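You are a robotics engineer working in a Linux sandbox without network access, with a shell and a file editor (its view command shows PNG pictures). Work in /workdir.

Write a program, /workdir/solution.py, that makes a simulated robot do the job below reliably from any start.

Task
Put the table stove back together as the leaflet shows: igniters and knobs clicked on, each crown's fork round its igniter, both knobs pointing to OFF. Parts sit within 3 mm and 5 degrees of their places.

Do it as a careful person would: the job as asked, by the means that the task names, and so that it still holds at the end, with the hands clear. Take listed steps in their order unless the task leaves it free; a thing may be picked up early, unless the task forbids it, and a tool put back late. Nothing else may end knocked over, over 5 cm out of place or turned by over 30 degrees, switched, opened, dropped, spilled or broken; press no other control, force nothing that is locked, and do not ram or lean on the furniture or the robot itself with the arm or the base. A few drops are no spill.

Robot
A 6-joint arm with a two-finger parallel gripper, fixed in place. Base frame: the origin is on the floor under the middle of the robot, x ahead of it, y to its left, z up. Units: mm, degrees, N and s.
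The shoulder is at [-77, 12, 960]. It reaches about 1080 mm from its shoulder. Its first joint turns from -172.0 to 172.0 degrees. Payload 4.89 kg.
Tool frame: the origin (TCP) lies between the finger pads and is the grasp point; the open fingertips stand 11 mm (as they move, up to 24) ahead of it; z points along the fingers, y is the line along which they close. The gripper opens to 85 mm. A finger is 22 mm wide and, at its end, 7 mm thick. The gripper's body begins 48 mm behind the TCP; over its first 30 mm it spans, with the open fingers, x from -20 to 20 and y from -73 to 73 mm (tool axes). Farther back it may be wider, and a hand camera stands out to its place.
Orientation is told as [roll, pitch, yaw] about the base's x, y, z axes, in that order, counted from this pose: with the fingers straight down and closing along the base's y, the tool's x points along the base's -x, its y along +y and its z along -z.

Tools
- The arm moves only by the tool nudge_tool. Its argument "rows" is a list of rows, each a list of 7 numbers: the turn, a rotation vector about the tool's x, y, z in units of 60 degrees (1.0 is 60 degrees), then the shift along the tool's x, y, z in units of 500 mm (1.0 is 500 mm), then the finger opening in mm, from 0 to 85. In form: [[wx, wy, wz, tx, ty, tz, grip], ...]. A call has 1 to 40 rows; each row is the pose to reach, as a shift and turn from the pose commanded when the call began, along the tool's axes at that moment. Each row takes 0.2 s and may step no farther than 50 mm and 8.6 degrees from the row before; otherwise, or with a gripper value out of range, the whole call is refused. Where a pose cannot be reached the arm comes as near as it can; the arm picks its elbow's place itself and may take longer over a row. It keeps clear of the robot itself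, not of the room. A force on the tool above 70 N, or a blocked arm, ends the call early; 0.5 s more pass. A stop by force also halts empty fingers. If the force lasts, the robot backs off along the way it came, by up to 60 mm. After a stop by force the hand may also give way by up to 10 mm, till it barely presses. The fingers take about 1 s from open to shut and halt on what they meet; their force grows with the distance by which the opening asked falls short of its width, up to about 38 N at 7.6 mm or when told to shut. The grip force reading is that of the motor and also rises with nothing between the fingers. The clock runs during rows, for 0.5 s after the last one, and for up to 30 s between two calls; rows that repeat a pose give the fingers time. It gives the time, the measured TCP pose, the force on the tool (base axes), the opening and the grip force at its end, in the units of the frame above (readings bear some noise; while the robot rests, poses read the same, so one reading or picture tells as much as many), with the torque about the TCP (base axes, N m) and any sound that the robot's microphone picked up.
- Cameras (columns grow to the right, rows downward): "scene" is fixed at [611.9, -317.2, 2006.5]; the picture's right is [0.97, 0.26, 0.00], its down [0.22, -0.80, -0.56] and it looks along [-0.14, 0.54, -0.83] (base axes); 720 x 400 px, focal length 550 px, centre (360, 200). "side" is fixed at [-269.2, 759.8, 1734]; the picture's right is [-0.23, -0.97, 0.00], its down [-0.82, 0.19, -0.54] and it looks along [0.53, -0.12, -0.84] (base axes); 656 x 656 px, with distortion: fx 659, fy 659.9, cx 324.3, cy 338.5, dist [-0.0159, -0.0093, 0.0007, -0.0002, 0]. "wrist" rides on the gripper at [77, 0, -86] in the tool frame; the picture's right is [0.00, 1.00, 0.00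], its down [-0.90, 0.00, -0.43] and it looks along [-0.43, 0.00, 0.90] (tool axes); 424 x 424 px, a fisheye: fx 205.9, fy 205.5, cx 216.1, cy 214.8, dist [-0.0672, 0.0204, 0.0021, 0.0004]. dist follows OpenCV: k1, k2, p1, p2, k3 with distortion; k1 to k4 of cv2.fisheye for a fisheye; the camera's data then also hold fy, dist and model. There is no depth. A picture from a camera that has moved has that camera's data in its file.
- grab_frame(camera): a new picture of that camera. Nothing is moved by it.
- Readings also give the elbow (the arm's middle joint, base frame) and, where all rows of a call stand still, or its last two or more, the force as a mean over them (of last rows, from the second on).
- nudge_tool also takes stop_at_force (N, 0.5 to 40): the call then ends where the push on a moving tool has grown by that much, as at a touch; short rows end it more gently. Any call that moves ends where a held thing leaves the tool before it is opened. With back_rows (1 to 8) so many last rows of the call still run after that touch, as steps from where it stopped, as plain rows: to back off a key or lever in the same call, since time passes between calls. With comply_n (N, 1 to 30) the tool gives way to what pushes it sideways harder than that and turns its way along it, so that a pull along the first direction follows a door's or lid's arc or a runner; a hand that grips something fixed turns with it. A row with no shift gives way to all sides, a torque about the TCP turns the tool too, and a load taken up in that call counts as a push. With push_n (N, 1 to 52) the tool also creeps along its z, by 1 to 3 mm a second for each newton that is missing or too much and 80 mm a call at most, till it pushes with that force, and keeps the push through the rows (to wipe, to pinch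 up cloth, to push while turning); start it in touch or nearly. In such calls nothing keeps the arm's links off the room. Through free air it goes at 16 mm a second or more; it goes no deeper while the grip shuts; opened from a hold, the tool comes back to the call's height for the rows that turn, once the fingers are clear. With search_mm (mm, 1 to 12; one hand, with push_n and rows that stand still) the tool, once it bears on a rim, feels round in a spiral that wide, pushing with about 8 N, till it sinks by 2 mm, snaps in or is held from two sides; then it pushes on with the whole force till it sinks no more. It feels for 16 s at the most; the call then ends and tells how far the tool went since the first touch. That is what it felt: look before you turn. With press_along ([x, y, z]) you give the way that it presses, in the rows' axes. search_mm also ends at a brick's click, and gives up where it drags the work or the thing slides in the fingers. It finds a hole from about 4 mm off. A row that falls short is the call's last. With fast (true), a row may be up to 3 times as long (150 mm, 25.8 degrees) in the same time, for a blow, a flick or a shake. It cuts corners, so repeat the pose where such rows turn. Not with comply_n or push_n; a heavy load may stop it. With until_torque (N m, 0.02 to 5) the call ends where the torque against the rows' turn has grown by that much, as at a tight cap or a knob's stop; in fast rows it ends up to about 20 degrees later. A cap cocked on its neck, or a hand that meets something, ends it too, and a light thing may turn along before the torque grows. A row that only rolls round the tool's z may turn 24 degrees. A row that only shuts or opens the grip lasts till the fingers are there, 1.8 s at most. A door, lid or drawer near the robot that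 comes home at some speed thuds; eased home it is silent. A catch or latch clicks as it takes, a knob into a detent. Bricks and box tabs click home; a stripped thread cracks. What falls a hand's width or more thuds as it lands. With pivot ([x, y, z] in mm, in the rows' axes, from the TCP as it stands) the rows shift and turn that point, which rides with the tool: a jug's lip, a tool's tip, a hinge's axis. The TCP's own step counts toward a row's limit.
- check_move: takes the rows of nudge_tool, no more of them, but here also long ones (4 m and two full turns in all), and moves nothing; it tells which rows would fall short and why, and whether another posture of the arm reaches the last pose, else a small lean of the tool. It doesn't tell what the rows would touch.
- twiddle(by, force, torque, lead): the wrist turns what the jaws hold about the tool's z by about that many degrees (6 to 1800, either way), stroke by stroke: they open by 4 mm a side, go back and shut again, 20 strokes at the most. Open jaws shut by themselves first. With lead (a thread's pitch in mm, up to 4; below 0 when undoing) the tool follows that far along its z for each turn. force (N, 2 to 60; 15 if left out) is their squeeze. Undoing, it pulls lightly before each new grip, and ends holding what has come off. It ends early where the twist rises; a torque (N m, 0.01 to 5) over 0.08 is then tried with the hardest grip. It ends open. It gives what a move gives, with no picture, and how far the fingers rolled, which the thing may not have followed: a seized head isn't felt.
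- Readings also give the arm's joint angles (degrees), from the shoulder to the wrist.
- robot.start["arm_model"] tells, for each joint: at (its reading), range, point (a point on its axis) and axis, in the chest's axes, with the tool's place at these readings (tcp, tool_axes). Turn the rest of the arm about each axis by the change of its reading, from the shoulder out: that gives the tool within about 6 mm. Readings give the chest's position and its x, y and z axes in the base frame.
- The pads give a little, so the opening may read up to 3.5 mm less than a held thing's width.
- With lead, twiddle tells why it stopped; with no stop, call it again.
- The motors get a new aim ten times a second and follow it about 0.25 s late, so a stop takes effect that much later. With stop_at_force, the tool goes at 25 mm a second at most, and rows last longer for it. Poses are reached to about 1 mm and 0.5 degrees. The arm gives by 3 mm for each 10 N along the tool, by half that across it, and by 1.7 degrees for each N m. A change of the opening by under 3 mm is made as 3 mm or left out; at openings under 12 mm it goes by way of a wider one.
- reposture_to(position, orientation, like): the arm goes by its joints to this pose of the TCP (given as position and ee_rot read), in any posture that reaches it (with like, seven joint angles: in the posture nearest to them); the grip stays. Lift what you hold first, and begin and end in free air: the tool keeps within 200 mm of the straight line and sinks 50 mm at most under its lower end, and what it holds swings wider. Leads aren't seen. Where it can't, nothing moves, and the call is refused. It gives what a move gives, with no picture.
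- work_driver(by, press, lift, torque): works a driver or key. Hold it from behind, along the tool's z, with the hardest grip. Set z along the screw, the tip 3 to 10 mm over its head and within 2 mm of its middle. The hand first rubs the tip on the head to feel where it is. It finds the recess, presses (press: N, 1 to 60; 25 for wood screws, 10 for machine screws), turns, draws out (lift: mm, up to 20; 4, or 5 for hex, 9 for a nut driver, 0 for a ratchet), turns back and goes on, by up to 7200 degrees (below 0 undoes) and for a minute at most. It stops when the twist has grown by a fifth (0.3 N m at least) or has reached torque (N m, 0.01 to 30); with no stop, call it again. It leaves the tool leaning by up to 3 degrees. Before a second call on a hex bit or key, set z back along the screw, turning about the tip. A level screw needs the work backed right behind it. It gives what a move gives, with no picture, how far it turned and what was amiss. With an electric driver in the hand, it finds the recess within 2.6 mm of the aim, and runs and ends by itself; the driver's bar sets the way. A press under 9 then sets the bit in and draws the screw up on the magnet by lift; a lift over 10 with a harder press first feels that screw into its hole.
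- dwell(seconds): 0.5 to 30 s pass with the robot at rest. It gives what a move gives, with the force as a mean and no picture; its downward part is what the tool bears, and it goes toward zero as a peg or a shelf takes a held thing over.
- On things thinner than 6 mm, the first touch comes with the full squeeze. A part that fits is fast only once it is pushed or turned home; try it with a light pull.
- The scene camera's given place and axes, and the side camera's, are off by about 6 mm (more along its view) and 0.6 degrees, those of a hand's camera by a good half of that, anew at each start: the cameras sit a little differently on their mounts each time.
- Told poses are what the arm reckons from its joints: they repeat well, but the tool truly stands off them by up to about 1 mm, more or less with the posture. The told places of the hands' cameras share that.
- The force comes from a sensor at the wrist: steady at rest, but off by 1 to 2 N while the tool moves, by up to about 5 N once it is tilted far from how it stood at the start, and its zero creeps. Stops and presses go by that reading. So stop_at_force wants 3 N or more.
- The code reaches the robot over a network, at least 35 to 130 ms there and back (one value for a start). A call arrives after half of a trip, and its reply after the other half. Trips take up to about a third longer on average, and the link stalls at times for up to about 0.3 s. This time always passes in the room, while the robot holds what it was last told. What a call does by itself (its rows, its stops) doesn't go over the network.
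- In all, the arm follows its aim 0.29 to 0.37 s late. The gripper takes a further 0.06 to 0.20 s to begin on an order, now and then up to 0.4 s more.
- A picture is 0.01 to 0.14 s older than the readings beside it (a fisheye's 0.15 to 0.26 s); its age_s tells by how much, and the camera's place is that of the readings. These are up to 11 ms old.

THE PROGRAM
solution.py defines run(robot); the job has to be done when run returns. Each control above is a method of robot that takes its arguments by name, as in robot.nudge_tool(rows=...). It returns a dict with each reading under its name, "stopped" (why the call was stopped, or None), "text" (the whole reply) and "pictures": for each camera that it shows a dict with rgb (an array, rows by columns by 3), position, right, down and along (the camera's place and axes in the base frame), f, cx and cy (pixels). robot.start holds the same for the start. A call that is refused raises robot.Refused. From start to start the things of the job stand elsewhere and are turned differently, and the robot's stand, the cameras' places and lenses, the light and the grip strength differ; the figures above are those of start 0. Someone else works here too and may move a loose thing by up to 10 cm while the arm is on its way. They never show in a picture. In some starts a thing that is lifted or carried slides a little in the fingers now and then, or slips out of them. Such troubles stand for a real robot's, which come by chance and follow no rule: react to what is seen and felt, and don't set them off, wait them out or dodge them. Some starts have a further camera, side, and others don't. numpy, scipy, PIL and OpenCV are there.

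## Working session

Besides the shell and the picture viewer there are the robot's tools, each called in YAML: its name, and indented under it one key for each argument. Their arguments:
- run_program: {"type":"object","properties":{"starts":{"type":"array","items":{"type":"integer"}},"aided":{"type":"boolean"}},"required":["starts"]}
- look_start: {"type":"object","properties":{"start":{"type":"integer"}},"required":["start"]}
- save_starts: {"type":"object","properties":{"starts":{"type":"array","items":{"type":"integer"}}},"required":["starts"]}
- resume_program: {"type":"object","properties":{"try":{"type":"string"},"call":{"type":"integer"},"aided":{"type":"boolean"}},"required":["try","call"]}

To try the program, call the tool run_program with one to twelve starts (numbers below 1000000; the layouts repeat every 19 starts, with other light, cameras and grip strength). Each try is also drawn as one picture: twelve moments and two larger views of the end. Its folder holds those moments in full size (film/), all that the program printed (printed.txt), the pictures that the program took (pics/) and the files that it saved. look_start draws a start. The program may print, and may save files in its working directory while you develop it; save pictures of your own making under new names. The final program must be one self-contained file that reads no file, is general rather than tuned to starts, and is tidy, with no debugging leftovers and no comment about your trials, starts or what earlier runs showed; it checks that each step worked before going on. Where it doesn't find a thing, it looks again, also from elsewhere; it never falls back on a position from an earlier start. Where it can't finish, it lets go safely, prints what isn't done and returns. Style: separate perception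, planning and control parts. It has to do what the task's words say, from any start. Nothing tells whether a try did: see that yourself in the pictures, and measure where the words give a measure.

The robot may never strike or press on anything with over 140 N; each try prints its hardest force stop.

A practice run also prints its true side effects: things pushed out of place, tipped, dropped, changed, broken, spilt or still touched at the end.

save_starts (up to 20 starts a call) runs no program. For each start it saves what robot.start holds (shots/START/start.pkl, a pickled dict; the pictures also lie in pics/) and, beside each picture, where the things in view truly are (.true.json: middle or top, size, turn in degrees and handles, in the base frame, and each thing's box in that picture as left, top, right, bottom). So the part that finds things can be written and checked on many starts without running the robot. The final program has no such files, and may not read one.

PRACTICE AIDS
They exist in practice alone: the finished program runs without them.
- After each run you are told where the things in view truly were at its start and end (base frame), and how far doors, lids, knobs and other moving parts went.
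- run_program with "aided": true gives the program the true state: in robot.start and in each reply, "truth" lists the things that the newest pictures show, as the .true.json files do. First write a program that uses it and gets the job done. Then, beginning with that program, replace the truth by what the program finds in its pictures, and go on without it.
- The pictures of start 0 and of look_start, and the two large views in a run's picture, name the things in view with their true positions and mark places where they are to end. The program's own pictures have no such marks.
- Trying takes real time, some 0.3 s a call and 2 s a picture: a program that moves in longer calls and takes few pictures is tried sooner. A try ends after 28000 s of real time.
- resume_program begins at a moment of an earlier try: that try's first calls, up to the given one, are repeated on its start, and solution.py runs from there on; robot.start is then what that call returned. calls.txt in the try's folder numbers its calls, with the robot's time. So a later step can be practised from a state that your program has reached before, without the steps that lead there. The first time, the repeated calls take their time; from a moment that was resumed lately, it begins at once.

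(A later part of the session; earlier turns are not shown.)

```bash
cd /workdir && cat src/35_search.py
```

```text
# ======================================================================================
# Perception: finding things
# ======================================================================================


@lru_cache(maxsize=None)
def outline_from_above(model, index):
    """Points and inward normals of the edges by which a resting thing is spotted."""
    rest = (model.rests + model.spills)[index]
    edges = edges_from(apply(inverse(rest.pose), 3000 * UP), model.solids, 1.5)
    points, tangents = apply(rest.pose, edges.points), edges.tangents @ rest.pose[:3, :3].T
    keep = (np.abs(points[:, 2] - rest.face) < 7) & (np.abs(tangents[:, 2]) < 0.9)
    if model.shade in (BLACK, WHITE, BRASS):
        keep &= edges.sides != 0
    normals = unit(np.cross(tangents, UP)) * np.where(edges.sides < 0, -1, 1)[:, None]
    return points[keep], normals[keep]


class Overhead:
    """A view laid out flat at one height, to spot outlines in."""

    def __init__(self, view, centre, radius, level, cell):
        self.eye, self.level, self.cell = view.eye, level, cell
        self.corner = np.asarray(centre[:2]) - radius
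        x, y = np.meshgrid(*(corner + np.arange(0, 2 * radius, cell) for corner in self.corner))
        pixels = view.pixels(np.dstack([x, y, level + 0 * x]))
        image, clear = sample(view.image, pixels), sample(view.clear, pixels) > 0.99
        clear = cv2.erode(clear.astype(np.float32), np.ones((3, 3)))
        colours, yellow = self.slope(np.log(image + 15)), self.slope(yellowness(image))
        grey = colours.mean(2)
        fields = {BLACK: -grey / np.hypot(abs(grey), 0.06), WHITE: grey / np.hypot(abs(grey), 0.015),
                  BRASS: yellow / np.hypot(abs(yellow), 0.04),
                  None: (colours ** 2).mean(2) / ((abs(colours) ** 2).mean(2) + 0.02 ** 2)}
        self.fields = {shade: cv2.GaussianBlur(self.planes(field * clear), (0, 0), 0.6)
                       for shade, field in fields.items()}

    @staticmethod
    def slope(image):
        return cv2.Sobel(image, cv2.CV_32F, 1, 0, scale=1 / 8) + 1j * cv2.Sobel(image, cv2.CV_32F, 0, 1, scale=1 / 8)

    @staticmethod
    def planes(field):
        return np.dstack([field.real, field.imag]).astype(np.float32)

    def matches(self, model, index, count):
        """The poses at which a rest of the model suits the edges best."""
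        rest, signed = (model.rests + model.spills)[index], model.shade in (BLACK, WHITE, BRASS)
        field = self.fields[model.shade if signed else None]
        points, normals = outline_from_above(model, index)
        scale = 1 / (1 - rest.face / (self.eye[2] - self.level))
        half = int(np.hypot(*points[:, :2].T).max() * scale / self.cell) + 2
        field = cv2.copyMakeBorder(field, half, half, half, half, cv2.BORDER_CONSTANT)
        scores = []
        for angle in rest.turns:
            spin = np.exp(1j * np.radians(angle))
            places = (points[:, 0] + 1j * points[:, 1]) * spin * scale / self.cell + half * (1 + 1j)
            template = np.zeros((2 * half + 1,) * 2, complex)
            np.add.at(template, (np.round(places.imag).astype(int), np.round(places.real).astype(int)),
                      ((normals[:, 0] + 1j * normals[:, 1]) * spin) ** (1 if signed else 2) / len(points))
            scores.append(cv2.matchTemplate(field, self.planes(template), cv2.TM_CCORR))
        best, turns = np.max(scores, 0), np.argmax(scores, 0)
        found = []
        for _ in range(count):
            _, score, _, (column, row) = cv2.minMaxLoc(best)
            if score < 0.2:
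                break
            cv2.circle(best, (column, row), max(4, half // 2), 0, -1)
            place = self.eye[:2] + (self.corner + self.cell * np.array([column, row]) - self.eye[:2]) / scale
            found.append((score, shift(*place, self.level) @ turn(z=rest.turns[turns[row, column]]) @ rest.pose))
        return found


def outline(model, pose, view, spacing):
    """Points on a thing's outline in a view, and the way outward from each."""
    eye = apply(inverse(pose), view.eye)
    edges = edges_from(eye, model.solids, spacing)
    outward = -edges.sides[:, None] * unit(np.cross(edges.tangents, eye - edges.points))
    return apply(pose, edges.points[edges.sides != 0]), outward[edges.sides != 0] @ pose[:3, :3].T


def unhidden(model, pose, view, covers):
    """The share of a thing that none of the covers hides."""
    points = apply(pose, model.core)
    hidden = [blocked(cover.solids, apply(inverse(place), points), unit(view.eye - points) @ place[:3, :3])
              for cover, place in covers]
    return 1 - np.any(hidden, 0).mean()


def shade_merit(model, pose, view):
    """From 0 to 1: how well the colours on a black or brass thing and round it suit its model."""
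    if model.shade not in (BLACK, BRASS):
        return 1.0

    def colours_at(points):
        return view.read(view.image, points)[view.shows(points)]

    def colours_on(shade):
        return colours_at(np.vstack([apply(pose @ solid.pose, solid.core())
                                     for solid in model.solids if solid.shade == shade]))

    points, outward = outline(model, pose, view, 4)
    own, around = colours_on(model.shade), colours_at(points + 3 * view.pixel_size(pose) * outward)
    if not len(own) or not len(around):
        return 0.0
    if model.shade == BRASS:
        return ramp(np.median(yellowness(own)), 0.05, 0.17)
    brightness = np.median(own.sum(1)) + 1
    darkness = ramp(brightness / (np.median(around.sum(1)) + 1), 0.9, 0.6)
    mark = colours_on(WHITE) if model is KNOB else []
    return darkness * (ramp(np.median(mark.sum(1)) / brightness, -1, 2.2) if len(mark) else 1)


def white_merit(model, pose, view):
    """How much a place looks like a small white thing: alone, bright, and with a faint shadow round it."""
    (points, outward), pixel = outline(model, pose, view, 2.5), view.pixel_size(pose)
    shown = view.shows(points + 2 * pixel * outward)
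    if shown.mean() < 0.5:
        return 0.0

    def ring(image, margin):
        return view.read(image, (points + margin * outward)[shown])

    inside, near, far = (np.log(ring(view.image, margin).mean(1) + 10) for margin in (-4, 1.2 * pixel + 0.5, 9))
    clutter = np.percentile([ring(view.steepness, 3 * pixel + margin) for margin in (0, 3, 6, 9)], 92)
    alone = max(-0.3, np.log((np.median(ring(view.steepness, 0)) + view.grain) / (clutter + view.grain)))
    return 0.4 * alone + 0.2 * np.tanh((inside - near) / 0.12).mean() + 0.3 * np.tanh((far - near) / 0.04).mean()


def sight(model, guess, views, spread, reaches, covers=(), pivot=None, handicap=0.0):
    """Fits the model and scores the fit from 0 to 1; the handicap is taken off the share of edges found."""
    result = fit(model, guess, views, spread, reaches, covers, pivot=pivot)
    if np.isnan(result.support).all():
        return Sighting(model, guess, 0.0)
    shown = np.array([view.shows(apply(result.pose, model.hull)).mean() for view in views])
    weights = shown / max(shown.sum(), 0.7)
    edges = 0.6 * weights @ np.nan_to_num(result.support) + 0.4 * result.closure - handicap
    if model.shade == WHITE:
        weights = weights * [unhidden(model, result.pose, view, covers) for view in views]
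        looks = weights @ [white_merit(model, result.pose, view) for view in views] / max(weights.sum(), 0.6)
        score = np.tanh(max(0, 0.6 * edges + looks - 0.05))
    else:
        score = edges * max(shade_merit(model, result.pose, view) for view in views)
    return Sighting(model, result.pose, score * ramp(shown.max(), 0.3, 0.7))


def proposals(model, overheads, count, room=None):
    """Rough sightings in views laid out flat; spills are among them once something has fallen."""
    ways = len(model.rests) + (len(model.spills) if room and room.upset else 0)
    return distinct((Sighting(model, pose, score) for overhead in overheads for index in range(ways)
                     for score, pose in overhead.matches(model, index, count)), 4 * overheads[0].cell)


def levels(room):
    """The heights at which parts are sought, each with a test of the places where there is a floor so high."""
    burners = apply(room.stove, [(burner.x, BURNER_Y, 0) for burner in BURNERS])
    found = [(room.table + MAT_HEIGHT / 2, lambda point: not room.is_over_stove(point)), (room.top, room.is_over_stove)]
    return found + [(room.top + height, lambda point: np.linalg.norm((burners - point)[:, :2], axis=1).min() < 60)
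                    for height in (16, 36) if room.upset]


class Inspection:
    """Finds the pose of a resting part in close views."""

    def __init__(self, model, views, room):
        self.model, self.views, self.room, self.covers = model, views, room, room.covers()

    def weighed(self, sighting):
        return sighting._replace(score=sighting.score * self.room.plausibility(sighting))

    def flat(self, pose, floor, reaches):
        guess = self.model.settled(pose, floor)
        return self.weighed(sight(self.model, guess, self.views, [3, 3, 0.4, 0.1, 0.1, 8], reaches, self.covers,
                                  shift(*self.model.middle(guess))))

    def free(self, pose, reaches):
        """Any pose; it scores less than a flat one, and less still if it could hardly rest so."""
        floors = self.room.floors_under(self.model, pose)
        model, pose, score = sight(self.model, pose, self.views, [4, 4, 4, 8, 8, 8], reaches, self.covers,
                                   handicap=0.06 if len(floors) > 1 else 0.12)
        if np.abs(model.lowest(pose) - floors).min() > 4 and len(floors) == 1 or model.lowest(pose) < floors[0] - 4:
            score *= 0.8
        if model is IGNITER and not is_lying(pose):
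            score *= 0.7
        return self.weighed(Sighting(model, raised(pose, np.clip(floors[0] - model.lowest(pose), 0, 3)), score))

    def on_best_floor(self, pose, reaches):
        floors = self.room.floors_under(self.model, pose)
        gaps = np.abs(floors - self.model.lowest(pose))
        return ranked(self.flat(pose, floor, reaches) for floor in floors[gaps < gaps.min() + 9])[0]

    def turns(self, pose, step):
        return [pose @ spin for spin in spins(step if self.model.symmetry == 360 else 360)]

    def tipped(self, pose, angles, step):
        """The pose tipped about the part's middle by each of the angles, to all sides."""
        middle = shift(z=self.model.height / 2)
        return [pose @ middle @ spin @ turn(x=angle) @ inverse(middle @ spin) for angle in angles for spin in spins(step)]

    def polished(self, pose):
        return ranked([self.on_best_floor(pose, (3, 2, 1.5, 1.5)), self.free(pose, (4, 3, 2, 1.5))])[0]

    def refined(self, pose):
        """The pose set right by the views; a round thing isn't spun about its axis, and none is turned over."""
        better = self.polished(pose).pose
        if angle_between(better[:3, 2], pose[:3, 2]) > 30:
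            better = self.free(pose, (4, 3, 2, 1.5)).pose
        return better if self.model.symmetry else frame(better[:3, 3], better[:3, 2], pose[:3, 0])

    def tumbled(self, sighting):
        """Sightings of the part any way up, round about the middle of a rough one."""
        model = self.model
        floor = np.r_[middle_of(sighting)[:2], model.lowest(sighting.pose)]
        angles = (7, 14, 22, 32, 45) if model.is_large else range(40, 161, 24)
        start = sighting.pose if model.is_large else np.eye(4)
        rough = ranked(self.free(model.resting_at(guess, floor), (8, 6, 4)) for pose in self.turns(start, 90)
                       for guess in self.tipped(pose, angles, 30))
        return ranked(self.free(pose, (5, 3, 2)) for one in rough[:5] for pose in self.turns(one.pose, 20))

    def best(self, guesses):
        """The best sighting that can be reached from any of the guessed poses."""
        reaches = (4, 3, 2, 2) if self.model is IGNITER else (8, 6, 4, 3, 2)
        rough = distinct((self.on_best_floor(pose, reaches) for pose in guesses), 4)[:4]
        flat = distinct((self.on_best_floor(pose, (3, 2)) for sighting in rough
                         for pose in self.turns(sighting.pose, 15)), 4)
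        tilted = ranked(self.free(guess, (6, 4, 3)) for sighting in flat
                        for pose in self.turns(sighting.pose, 24 if sighting is flat[0] else 120)
                        for guess in [pose] + self.tipped(pose, () if self.model.is_large else (18,), 60))
        best = ranked(self.polished(sighting.pose) for sighting in flat[:2] + tilted[:4])[0]
        if self.room.upset and 0.1 < best.score < 0.5:
            best = ranked([best] + [self.polished(sighting.pose) for sighting in self.tumbled(best)[:3]])[0]
        return best

    def is_mistaken(self, sighting):
        """Whether a weak sighting is better explained by a part that looks alike."""
        alike = {job.model for job in JOBS if job.model is not self.model and job.model.shade == self.model.shade
                 and 0.5 < job.model.radius / self.model.radius < 2}
        return 0.2 < sighting.score < 0.6 and any(
            Inspection(model, self.views, self.room).best([sighting.pose, shift(*sighting.pose[:3, 3])]).score
            > sighting.score + 0.05 for model in alike)

    def near(self, hint, radius):
        """The best sighting within the radius of a hint."""
        guesses = [hint]
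        for level, has_floor in levels(self.room):
            overheads = [Overhead(view, middle_of(hint), radius + self.model.radius, level, 1.2) for view in self.views]
            guesses += ranked(self.weighed(guess) for guess in proposals(self.model, overheads, 4, self.room)
                              if has_floor(middle_of(guess)))[:8]
        stays_down = self.model is IGNITER and hint.score == PLACED and is_lying(hint.pose)
        sighting = self.best([guess.pose for guess in guesses if guess.score > 0 and is_lying(guess.pose) >= stays_down])
        return sighting._replace(score=0.0) if self.is_mistaken(sighting) else sighting

    def on_seat(self, job):
        """The part as it lies on its seat; it counts as level there unless it is clearly seen not to be."""
        pose = self.room.seat(job).pose
        flat, free = self.flat(pose, pose[2, 3], (3, 2, 1.5, 1.5)), self.free(pose, (4, 3, 2, 1.5))
        return free if free.score > flat.score + 0.1 else flat


def spot_parts(wanted, views, room, level, has_floor):
    """Likely places of the wanted models in views from high above, with spare guesses.

    Things that are easily told come first, and the others aren't sought where these or the fitted ones lie.
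    """
    overheads = [Overhead(view, view.eye, 1.05 * (view.eye[2] - level), level, 2.0) for view in views]
    taken, found = [room.seat(job) for job in room.fitted if not room.upset], []
    for model in sorted(set(wanted), key=lambda model: (-model.radius, model.name)):
        sightings = []
        for guess in proposals(model, overheads, 10 if model is IGNITER else 3, room):
            middle = middle_of(guess)
            if not has_floor(middle) or any(overlaps(guess, other) for other in taken) or len(sightings) > 40:
                continue
            near = sorted((view for view in views if view.shows([middle])[0]),
                          key=lambda view: np.linalg.norm(view.eye - middle))[:3]
            shade = max((shade_merit(model, guess.pose, view) for view in near), default=0)
            if shade > 0.3 and room.plausibility(guess) > 0:
                sighting = sight(model, guess.pose, near, [4, 4, 4, 7, 7, 7], (4, 3, 2, 1.5), room.covers())
                sightings.append(sighting._replace(score=(2 * sighting.score + shade * guess.score) / 3))
        own = []
        for sighting in ranked(sightings):
            if sighting.score > 0.25 and not any(overlaps(sighting, other) for other in own):
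                own.append(sighting)
        taken += [sighting for sighting in own[:wanted.count(model)] if sighting.score > 0.4]
        found += own[:wanted.count(model) + 3]
    return found


def spot_mats(views, row, stove):
    """The pose of the two mats, which are sought to both sides of the stove, or None."""
    fits = [fit(MATS, row @ turn(z=yaw) @ shift(x, y, -STOVE_HEIGHT), views, [8, 8, 0.5, 0.05, 0.05, 2],
                (6, 4, 3, 2, 1.5), [(STOVE, stove)])
            for yaw, x, y in product(range(-10, 11, 5), (-14, 0, 14), (-14, 0, 14))]
    support, pose = max(((np.nansum(result.support) / max(np.isfinite(result.support).sum(), 3), result.pose)
                         for result in fits), key=lambda pair: pair[0])
    return frame(np.r_[pose[:2, 3], stove[2, 3] - STOVE_HEIGHT], UP, pose[:3, 0]) if support > 0.39 else None


def spot_leaflet(views, row, stove):
    """The pose of the leaflet, which is sought beyond the stove, or None."""
    for yaw, x, y in product((0, 14, -14, 28, -28), (270, 230, 310), (-60, 0, -120, 60, 120)):
        result = fit(LEAFLET, row @ shift(x, y, -STOVE_HEIGHT) @ turn(z=yaw), views, [30, 40, 1, 0.1, 0.1, 6],
                     (12, 8, 5, 3, 2), [(STOVE, stove)])
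        if np.nansum(result.support) > 0.62 * max(np.isfinite(result.support).sum(), 2):
            return result.pose
    return None


def stove_guesses(views):
    """Poses of the stove that pictures from afar suggest, the likeliest first."""
    overheads = [Overhead(view, [400, 200], 800, USUAL_STOVE_TOP, 4.0) for view in views]
    return [guess.pose for guess in distinct(proposals(STOVE, overheads, 2), 100)]


def spot_stove(view, covers=()):
    """The stove's pose in a view from above it, or None."""
    for level in USUAL_STOVE_TOP + np.array([0, -25, 25]):
        guesses = proposals(STOVE, [Overhead(view, view.eye, 400, level, 3.0)], 2)
        fits = [fit(STOVE, guess.pose @ turn(z=angle), [view], [20, 20, 10, 1, 1, 5], (8, 5, 3, 2), covers)
                for guess in guesses for angle in (0, 180)]
        good = [result for result in fits if result.support[0] > 0.45]
        if good:
            return max(good, key=lambda result: result.support[0]).pose
    return None


def calibrate(stove, views):
    """The stove's exact pose and the camera's place on the hand, or None if the views disagree."""
    result = fit(STOVE, stove, views, [10, 10, 10, 0.3, 0.3, 3], (10, 8, 6, 4, 3, 2, 1.5, 1.5),
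                 mount_spread=[4, 4, 6, 0.6, 0.6, 0.6])
    if not (result.support > 0.4).all():
        return None
    level = shift(*result.pose[:3, 3]) @ turn(z=heading(result.pose[:3, 0]))
    return level, inverse(views[0].tool) @ views[0].pose


def spot_held(hold, view):
    """The held part's pose in the hand, where it may have slid or swung between the pads."""
    pads, model = view.tool @ shift(z=tip_length(hold.width) - 5), hold.model
    in_pads = inverse(pads) @ view.tool @ hold.pose
    swivels = (0, 3.5, -3.5, 7, -7) if model is RING else (0,)

    def best_of(slides):
        fits = [fit(model, pads @ twist(slide) @ in_pads, [view], [1.5, 0.7, 1, 1, 2, 1.5], (5, 4, 3, 2, 1.5), pivot=pads)
                for slide in slides]
        return max(((np.nan_to_num(result.support[0]), result.pose) for result in fits), key=lambda pair: pair[0])

    support, pose = best_of([0, 0, 0, 0, 0, swivel] for swivel in swivels)
    wider = best_of([x, 0, z, 0, swing, swivel] for swivel in swivels[:3] for swing in (0, -8, 8, -16, 16)
                    for x, z in ((0, 0), (0, 4), (-4, 0), (4, 0)))
    if wider[0] > support + 0.15:
        support, pose = wider
    distance, angle = gap(pads, pose @ inverse(in_pads))
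    moved = model.is_large or distance > 2 or angle > 3
    return inverse(view.tool) @ pose if support > 0.25 and moved else hold.pose


def socket_darkness(pose, view):
    """How much darker than its rim the middle of the igniter's end is that faces the camera."""
    eye = apply(inverse(pose), view.eye)
    end, across = IGNITER.height * (eye[2] > IGNITER.height / 2), unit(np.cross(eye, UP))
    places = np.array([x * across + (end + z) * UP for x, z in product(np.arange(-3, 3.1, 0.5), np.arange(-4, 4.1, 0.5))])
    left, middle, right = (view.read(view.image, apply(pose, places + side * across)).sum(1) + 1
                           for side in (-3.8, 0, 3.8))
    return float((1 - middle / np.minimum(left, right)).max())
```

```bash
cd /workdir && cat src/40_planning.py src/50_arm.py
```

```text
# ======================================================================================
# Planning
# ======================================================================================

FINGERS_DOWN = np.diag([-1.0, 1.0, -1.0, 1.0])
FULL_OPENING = 85
LONGEST_STRETCH = 806.0
CLEARANCE = 25.0
COST_OF_TOUCH = 25.0
SPARE_SPOTS = ((0, -82), (0, -100), (0, 95))
MAT_OBSTACLES = mat_solids(margin=2.5)

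Grasp = namedtuple("Grasp", "tool width opening cost")
Goal = namedtuple("Goal", "pose cost")
Plan = namedtuple("Plan", "grasp goals seats cost")

# How an upright part is gripped: its width between the pads; the places for the pads' middle, which
# close along y; how low they go on it, and how much lower with the hand leaning fully; how far the
# hand may lean; by how much the fingers open beyond the width, best first.
Grip = namedtuple("Grip", "width places low sink lean margins", defaults=(0, 35, (16, 9)))

# How a part goes on: how far above its seat it first can meet something; how far above it may stop
# and be in; whether it clicks.
Seating = namedtuple("Seating", "depth slack clicks", defaults=(False,))


def either_way(places):
    return [place @ flip for place in places for flip in spins(180)]


GRIPS = {
    IGNITER: Grip(10.8, spins(15), 14),
    RING: Grip(5.5, either_way(spin @ shift(0, 61, 5) @ turn(x=-14) for spin in spins(15)), 0, 0, 12, (9,)),
    TUBE: Grip(24, spins(15), 14),
    SUPPORT: Grip(6, either_way(spin @ shift(x=48) for spin in spins(90)), 46, 9),
    KNOB: Grip(12, either_way([turn(z=90)]), 14, 0.5),
    **{crown: Grip(2 * burner.crown_radius, spins(15), 6) for crown, burner in zip(CROWNS, BURNERS)},
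    **{cap: Grip(2 * burner.crown_radius, spins(15), 7, 2.5) for cap, burner in zip(CAPS, BURNERS)},
}
SEATINGS = {IGNITER: Seating(8, 9.5, True), RING: Seating(34, 3), TUBE: Seating(12, 3),
            SUPPORT: Seating(12, 3), KNOB: Seating(11, 4, True),
            **dict.fromkeys(CROWNS, Seating(15, 3)), **dict.fromkeys(CAPS, Seating(6, 3))}


def backed(tool, distance):
    """The hand drawn back, as nearly upward as its pads can slide along what they enclose."""
    return shift(*(distance * unit(UP - tool[2, 1] * tool[:3, 1]))) @ tool


def over(tool, level, points):
    """The pose raised so that none of the tool's points is below the level."""
    return raised(tool, max(0, level - apply(tool, points)[:, 2].min()))


def pinch(place, lean, low, width, inset=None):
    """The hand at a place, leaning about its closing line.

    The pads' lowest corner is at the height low, and reaches past the place by inset.
    """
    inset = max(3.0, 11 * (1 - abs(lean) / 35)) if inset is None else inset
    side = 1 if lean >= 0 else -1
    return (place @ shift(side * inset, 0, low) @ FINGERS_DOWN @ turn(y=lean)
            @ shift(side * 11, 0, -tip_length(width)))


def upright_grasps(model):
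    grip = GRIPS[model]
    leans = {round(grip.lean * share) * side for share in (0, 0.23, 0.46, 0.72, 1) for side in (1, -1)}
    return [Grasp(pinch(place, lean, grip.low - grip.sink * abs(lean) / grip.lean, grip.width), grip.width,
                  round(grip.width) + margin, 1.5 * rank + (2.3 * lean / grip.lean) ** 2)
            for place in grip.places for lean in sorted(leans) for rank, margin in enumerate(grip.margins)]


def waist_frames(sighting):
    """Level frames in the middle of a toppled part's round body, with y across it and x to its top."""
    body, pose = sighting.model.solids[0], sighting.pose
    waist = shift(*apply(pose, [0, 0, (body.low + body.high) / 2]))
    return [waist @ spin for spin in ([turn(z=heading(pose[:3, 2]))] if tilt_of(pose) < 160 else spins(15))]


def toppled_grasp(sighting, place, width, margin, lean, roll=0, inset=None):
    """The grasp at a place in a toppled part, as deep as the floor under it allows, or None."""
    height = min(sighting.model.solids[0].radius, place[2, 3] - sighting.model.lowest(sighting.pose))
    dip = min(9, height - 1 - ((width + margin) / 2 + 7) * abs(np.sin(np.radians(roll))))
    tool = inverse(sighting.pose) @ pinch(place @ turn(x=roll), lean, -dip, width, inset)
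    return Grasp(tool, width, round(width + margin), (roll / 6) ** 2 + 0.3 * max(0, 12 - margin)) if dip > 0 else None


def carrying_grasps(sighting):
    """Grasps from above on a toppled part: across its body or, less gladly, from end to end."""
    model, grasps = sighting.model, []
    for place, lean, roll, margin in product(either_way(waist_frames(sighting)), (0, 12, -12, 25, -25),
                                             (0, 7, -7, 14, -14), (12, 7)):
        across = toppled_grasp(sighting, place, 2 * model.solids[0].radius, margin, lean, roll)
        grasps += [across._replace(cost=across.cost + (lean / 25) ** 2)] if across else []
        if abs(tilt_of(sighting.pose) - 90) < 25:
            place = shift(*(middle_of(sighting) - place[:3, 3])) @ place @ turn(z=90)
            lengthwise = toppled_grasp(sighting, place, model.hull[:, 2].max(), margin + 4, lean, roll)
            grasps += [lengthwise._replace(cost=lengthwise.cost + (lean / 25) ** 2 + 10)] if lengthwise else []
    return grasps


def righting_grasps(sighting, place):
    """Grasps from beyond a toppled part's top end, with which it can be turned toward upright."""
    body = sighting.model.solids[0]
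    inset = min(6.5, (body.high - body.low) / 2)
    grasps = [toppled_grasp(sighting, place, 2 * body.radius, 12, lean, inset=inset) for lean in (50, 55, 45, 35, 25)]
    return [grasp for grasp in grasps if grasp]


class Planner:
    """Works out where the hand can go in the room, and how it best takes and places a part."""

    def __init__(self, room):
        self.room = room

    # ---- Reach and clearance

    def posture(self, tool):
        """How far the arm is stretched, and how far its wrist is turned from having the camera inward."""
        wrist = tool[:3, 3] - 242 * tool[:3, 2] - self.room.shoulder
        plane = np.arctan2(wrist[1], wrist[0]) - np.arcsin(min(1, 134 / np.hypot(*wrist[:2])))
        normal = np.array([-np.sin(plane), np.cos(plane), 0])
        outward = unit(np.cross(tool[:3, 2], normal))
        return np.linalg.norm(wrist - 134 * normal - 100 * outward), heading(-outward @ tool[:3, :2])

    def within_reach(self, tool):
        inward = unit((self.room.shoulder - tool[:3, 3]) * [1, 1, 0])
        for _ in range(200):
            if self.posture(tool)[0] <= LONGEST_STRETCH:
                break
            tool = shift(*(2 * inward)) @ tool
        return tool

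    def awkwardness(self, tool):
        stretch, roll = self.posture(tool)
        stretch = max(stretch, self.posture(backed(tool, 35))[0])
        if stretch > LONGEST_STRETCH or abs(roll) > 165:
            return np.inf
        return (roll / 130) ** 2 + ramp(stretch, 785, LONGEST_STRETCH) + (angle_between(tool[:3, 2], -UP) / 30) ** 2

    def crowding(self, tool, opening, things):
        """Nought where the hand is well clear of everything, above 20 where it touches something."""
        room, points = self.room, apply(tool, hand_points(opening))
        gaps = [distance_to(STOVE.solids[:1], apply(inverse(room.stove), points)).min()]
        for model, pose in things:
            if np.linalg.norm((pose - tool)[:2, 3]) < model.radius + 200:
                distances = distance_to(hand_solids(opening), apply(inverse(tool) @ pose, model.hull))
                gaps += list(np.minimum.reduceat(distances, model.starts))
        heights = points[:, 2] - room.table
        if room.mats is None:
            on_mat = 3 * ramp(heights.min(), MAT_HEIGHT + 0.5, MAT_HEIGHT - 1)
        else:
            on_mat = 20 * ramp(distance_to(MAT_OBSTACLES, apply(inverse(room.mats), points)).min(), 0, -3)
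        return (sum(2 * ramp(gap, 8, 0) ** 2 + 20 * ramp(gap, 0, -1.5) - min(gap, 0) for gap in gaps)
                + on_mat + 20 * ramp(heights.min(), 0.3, -1)
                + 20 * ramp(heights[hand_points(opening)[:, 2] < -45].min(), MAT_HEIGHT + 50, MAT_HEIGHT) ** 2)

    # ---- Taking and placing

    def placing(self, hold, goals, things, limit=np.inf):
        """The hand's pose that best brings a held part to one of the goals (or None), and its cost."""
        tools, best = [goal.pose @ inverse(hold.pose) for goal in goals], None
        costs = [goal.cost + self.awkwardness(tool) for goal, tool in zip(goals, tools)]
        for index in np.argsort(costs):
            if costs[index] >= limit:
                break
            total = costs[index] + self.crowding(tools[index], round(hold.width) + 7, things)
            if total < limit:
                best, limit = tools[index], total
        return best, limit

    def taking(self, sighting, grasp):
        """The cost of a grasp but for what is in the way; it rises where a like one has failed."""
        tool = sighting.pose @ grasp.tool
        repeats = sum(ramp(abs(tool[:3, 1] @ missed[:3, 1]), 0.7, 1) * (2 + 4 * ramp(gap(tool, missed)[1], 30, 0))
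                      for missed in self.room.missed_grasps(sighting))
        return grasp.cost + self.awkwardness(tool) + repeats

    def transfer(self, sighting, grasps, goals, seats=False):
        """The best way to take a part with one of the grasps to one of the goals."""
        best, others = Plan(None, goals, seats, np.inf), self.room.things(but=sighting)
        costs = [self.taking(sighting, grasp) for grasp in grasps]
        holds = [Hold(sighting.model, inverse(grasp.tool), grasp.width) for grasp in grasps]
        least = min([10] + [self.placing(holds[index], goals, others, 10)[1] for index in np.argsort(costs)[:6]]) - 1
        for index in np.argsort(costs):
            grasp, cost = grasps[index], costs[index]
            if cost + least >= best.cost:
                break
            cost += self.crowding(sighting.pose @ grasp.tool, grasp.opening, others + [sighting[:2]])
            if cost + least < best.cost:
                tool, more = self.placing(holds[index], goals, others, best.cost - cost)
                if tool is not None:
                    best = Plan(grasp, goals, seats, cost + more)
        return best

    def seats(self, job):
        return [Goal(self.room.seat(job).pose @ spin, 0) for spin in spins(job.model.symmetry or 15)]

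    def spare_goals(self, sighting, poses):
        """Goals at the free spots of the stove's top for a part turned as in (pose, cost) pairs."""
        model, goals = sighting.model, []
        others = [apply(pose, other.hull) for other, pose in self.room.things(but=sighting)[1:]]
        for rank, spot in enumerate(apply(self.room.stove, [(x, y, 0) for x, y in SPARE_SPOTS])):
            if all(np.linalg.norm(points - spot, axis=1).min() > model.radius + 3 for points in others):
                goals += [Goal(model.resting_at(pose, spot), cost + 2 * rank) for pose, cost in poses]
        return goals

    def stands(self, sighting):
        return self.spare_goals(sighting, [(self.room.stove @ spin, 0) for spin in spins(15)])

    def beds(self, sighting, pose=None):
        """Goals where a toppled part lies across the arm, so that the hand can lean to both its ends."""
        azimuth = self.room.azimuth(apply(self.room.stove, [*SPARE_SPOTS[0], 0]))
        level = sighting.model.settled(sighting.pose if pose is None else pose, 0)
        ahead = heading(level[:3, 2 if is_lying(level) else 1])
        angles = (90, -90) if is_lying(level) else range(0, 360, 30)
        return self.spare_goals(sighting, [(turn(z=azimuth + angle - ahead) @ level, 0) for angle in angles])

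    def righting(self, sighting):
        """The best way to stand a toppled part up, or so far up that it falls on its foot when let go.

        A slim part that stands on its head is laid down.
        """
        model, stove, plans = sighting.model, self.room.stove, []
        for place in waist_frames(sighting):
            pose = inverse(place) @ sighting.pose
            upright = turn(y=-np.degrees(np.arctan2(pose[0, 2], pose[2, 2]))) @ pose
            poses = [(stove @ spin @ upright, 0) for spin in spins(15)]
            if model.height < 2 * model.radius:
                poses += [(stove @ spin @ turn(z=yaw) @ turn(y=tilt) @ upright, tilt / 10) for spin in spins(180)
                          for yaw in (0, 15, -15, 30, -30) for tilt in (15, 30, 45, 60, 70, 78)]
            goals = self.spare_goals(sighting, poses)
            if model is IGNITER and not is_lying(sighting.pose):
                goals = self.beds(sighting, turn(y=90) @ upright)
            plans.append(self.transfer(sighting, righting_grasps(sighting, place), goals))
        return min(plans, key=lambda plan: plan.cost)

    def shows_both_ends(self, igniter):
        """Whether a lying igniter is on the stove where it can be stood up, whichever its top end is."""
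        ways = (igniter, igniter._replace(pose=IGNITER.end_for_end(igniter.pose)))
        return (is_lying(igniter.pose) and self.room.is_over_stove(middle_of(igniter))
                and all(self.righting(way).cost < COST_OF_TOUCH for way in ways))

    def plan(self, job, sighting):
        """The next move of a part: to its seat if that can be, or else to a better pose on the stove."""
        model = job.model
        if model.is_large or tilt_of(sighting.pose) < 45:
            plan = self.transfer(sighting, upright_grasps(model), self.seats(job), True)
            if model.is_large or plan.cost < COST_OF_TOUCH:
                return plan
            detour = self.transfer(sighting, upright_grasps(model), self.stands(sighting))
            return detour if detour.cost < plan.cost - 10 else plan
        if model is not IGNITER or not is_lying(sighting.pose) or self.shows_both_ends(sighting):
            plan = self.righting(sighting)
            if plan.cost < COST_OF_TOUCH:
                return plan
        return self.transfer(sighting, carrying_grasps(sighting), self.beds(sighting))

    def aside(self, job, sighting):
        """Where a held part can be put aside as it is."""
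        if job.model.is_large:
            return self.seats(job)
        return self.stands(sighting) if tilt_of(sighting.pose) < 45 else self.beds(sighting)

    # ---- Where to look from

    def viewpoint(self, target, distance, roll):
        """The hand pointing at the target from above, leaning outward no more than its reach demands."""
        for lean in range(0, 60, 3):
            tool = (shift(*target) @ turn(z=self.room.azimuth(target)) @ turn(y=-lean) @ turn(z=roll)
                    @ FINGERS_DOWN @ shift(z=-distance))
            if self.posture(tool)[0] < LONGEST_STRETCH - 10:
                break
        return self.within_reach(over(tool, self.ceiling(tool, tool) + 15, hand_points(FULL_OPENING)))

    def close_viewpoints(self, hint, distance):
        """Two poses that show a part from different sides, without the stove in the way."""
        target = middle_of(hint) + UP * hint.model.height / 2
        points = apply(inverse(self.room.stove) @ raised(hint.pose, 2), hint.model.hull)

        def hidden_share(tool):
            eye = (inverse(self.room.stove) @ tool @ NOMINAL_MOUNT)[:3, 3]
            return blocked(STOVE.solids[:1], points, unit(eye - points)).mean()

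        pairs = [[self.viewpoint(target, distance, wrap(middle + side)) for side in (-60, 60)]
                 for middle in (0, 45, -45, 90, -90, 180)]
        return min(pairs, key=lambda pair: round(4 * max(map(hidden_share, pair))))

    def wide_viewpoints(self, hint):
        return [self.viewpoint(middle_of(hint), 140, roll) for roll in (-120, 0, 120)]

    @staticmethod
    def end_viewpoints(sighting):
        """Poses from which the camera sees one end of a lying cylinder each."""
        return [shift(*middle_of(sighting)) @ turn(z=heading(sighting.pose[:3, 2]) + angle) @ turn(y=-20)
                @ FINGERS_DOWN @ shift(z=-50) for angle in (0, 180)]

    def stove_viewpoint(self, place):
        return self.within_reach(shift(*place) @ turn(z=self.room.azimuth(place)) @ shift(50, 0, 240) @ FINGERS_DOWN)

    def calibration_viewpoints(self):
        views = [((20, 0, 130), 0, 0), ((-10, -50, 80), 70, 0), ((-10, 50, 80), -70, 0),
                 ((0, -70, 70), 0, 25), ((0, 70, 70), 0, -25), ((20, 0, 60), 0, 0)]
        return [self.within_reach(self.room.row_frame() @ shift(*place) @ turn(z=yaw) @ FINGERS_DOWN @ turn(x=roll))
                for place, yaw, roll in views]

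    def survey_viewpoints(self, tier):
        """Poses from which to look for parts; each tier looks from other places."""
        places = [[(60, y, 230) for y in (-420, -220, 0, 220, 420)],
                  [(x, y, 150) for x, sign in ((-20, -1), (150, 1)) for y in sign * np.arange(-480, 481, 160)],
                  [(x, y, 210) for x, sign in ((-110, -1), (110, 1)) for y in sign * np.arange(-540, 541, 180)]]
        return [self.within_reach(self.room.row_frame() @ shift(*place) @ FINGERS_DOWN) for place in places[tier]]

    # ---- Ways

    def ceiling(self, start, end):
        """The height of the highest thing near the level way between two poses."""
        if self.room.stove is None:
            return self.room.top + 150
        points = np.vstack([apply(pose, model.hull) for model, pose in self.room.things()])
        offsets, way = points[:, :2] - start[:2, 3], (end - start)[:2, 3]
        along = np.clip(offsets @ way / (way @ way + 1e-6), 0, 1)
        near = np.linalg.norm(offsets - along[:, None] * way, axis=1) < 160
        return max(points[near, 2].max(initial=0), self.room.top)

    def waypoints(self, start, end, step):
        """Poses on the straight way to end; the wrist turns the way that keeps it off its stop."""
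        yaws = []
        for pose in (start, end):
            rough = self.room.azimuth(pose[:3, 3]) - 12 + self.posture(pose)[1]
            yaws.append(rough + wrap(heading(pose[:3, 1]) - 90 - rough))
        leans = [turn(z=-yaw) @ shift(*-pose[:3, 3]) @ pose for yaw, pose in zip(yaws, (start, end))]
        angle = abs(yaws[1] - yaws[0]) + gap(*leans)[1]
        way = end[:3, 3] - start[:3, 3]
        count = int(np.ceil(max(np.linalg.norm(way) / step, angle / 7.5, 1)))
        return [shift(*(start[:3, 3] + share * way)) @ turn(z=yaws[0] + share * (yaws[1] - yaws[0]))
                @ blend(*leans, share) for share in np.arange(1, count + 1) / count]

    def route(self, start, end, points):
        """Poses that lead over everything from above start to above end, for a tool with these points."""
        level = self.ceiling(start, end) + CLEARANCE
        start, end = (over(pose, level, points) for pose in (start, end))
        return [self.within_reach(over(pose, level, points)) for pose in [start] + self.waypoints(start, end, 40)]


# ======================================================================================
# Control: the arm
# ======================================================================================


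class Setback(Exception):
    """A step did not work, and may be tried again."""


class Slip(Setback):
    """The held part has left the hand."""

    def __init__(self, model, point):
        super().__init__(f"the {model.name} has slipped out of the fingers")
        self.model, self.point = model, point


class GaveUp(Exception):
    """The job can't be taken further."""


def pose_of(reading):
    pose = shift(*reading["position"])
    pose[:3, :3] = Rotation.from_euler("xyz", reading["ee_rot"], degrees=True).as_matrix()
    return pose @ FINGERS_DOWN


class Arm:
    """Moves the hand, and keeps track of what it was told, what it holds and what was heard."""

    def __init__(self, robot, planner):
        self.robot, self.planner, self.reading = robot, planner, robot.start
        self.aim, self.opening, self.mount = self.pose, FULL_OPENING, NOMINAL_MOUNT
        self.held = None
        self.clicked = False

    @property
    def pose(self):
        return pose_of(self.reading)

    @property
    def width(self):
        return self.reading["grip_width"]

    @property
    def carried(self):
        return Sighting(self.held.model, self.pose @ self.held.pose, PLACED)

    def send(self, poses, **options):
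        """One call of the robot; tells whether the hand got through."""
        steps = [untwist(inverse(self.aim) @ pose) for pose in poses]
        rows = [[float(value) for value in (*step[3:] / 60, *step[:3] / 500, self.opening)] for step in steps]
        self.reading = self.robot.nudge_tool(rows=rows, **options)
        distance, angle = gap(self.pose, poses[-1])
        through = not self.reading["stopped"] and "push_n" not in options and distance < 6 and angle < 3
        self.aim = poses[-1] if through else self.pose
        for sound in re.findall(r"snap|pop", self.reading["text"].partition("heard")[2]):
            self.clicked = sound == "snap"
        if self.held and (self.width < max(1, self.held.width - 5) or "left the tool" in str(self.reading["stopped"])):
            model, place, self.held = self.held.model, middle_of(self.carried), None
            raise Slip(model, place)
        return through

    def move(self, goals, step=45, rest=0, **options):
        """Goes through the goals on straight lines; tells whether it got there."""
        poses = [self.aim]
        for goal in goals:
            poses += self.planner.waypoints(poses[-1], goal, step)
        poses = poses[1:] + poses[-1:] * rest
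        return all(self.send(poses[first:first + 22], **options) for first in range(0, len(poses), 22))

    def feel(self, goal, force, step=3, rest=0):
        """Goes to the goal unless the push on the hand grows by force; tells whether it got there."""
        return self.move([goal], step, rest, stop_at_force=force)

    def travel(self, goal):
        """Up, over everything and down to the goal, where the hand comes to rest."""
        points = hand_points(round(max(self.opening, self.width)))
        if self.held:
            points = np.vstack([points, apply(self.held.pose, self.held.model.hull)])
        route = self.planner.route(self.aim, goal, points)
        descends = gap(route[-1], goal)[0] > 1
        arrived = ((gap(self.aim, route[0])[0] < 1 or self.move(route[:1], 25))
                   and self.move(route[1:], rest=0 if descends else 2)
                   and (not descends or self.feel(goal, 8, step=5, rest=2)))
        if not arrived:
            self.move([self.planner.within_reach(raised(self.aim, 30))], 10)
            raise Setback("the hand has met something on its way")

    def grip(self, opening):
        self.aim, self.opening = self.pose, min(opening, FULL_OPENING)
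        self.send([self.aim] * 2)

    def let_go(self, opening):
        self.held = None
        self.grip(opening)

    def search(self, force, width):
        """Presses downward and feels round for a way in; tells whether it has felt one."""
        self.send([self.aim] * 2, push_n=force, search_mm=width, press_along=[float(v) for v in -self.aim[2, :3]])
        return "sank" in str(self.reading["stopped"])

    def look(self):
        self.aim = self.pose
        picture = self.robot.grab_frame(camera="wrist")["pictures"]["wrist"]
        return View(picture, self.pose, self.width, self.mount)

    def look_from(self, pose):
        self.travel(pose)
        return self.look()

    def look_from_all(self, poses):
        """Views from those of the poses that can be reached."""
        views = []
        for pose in poses:
            with suppress(Setback):
                views.append(self.look_from(pose))
        return views
```

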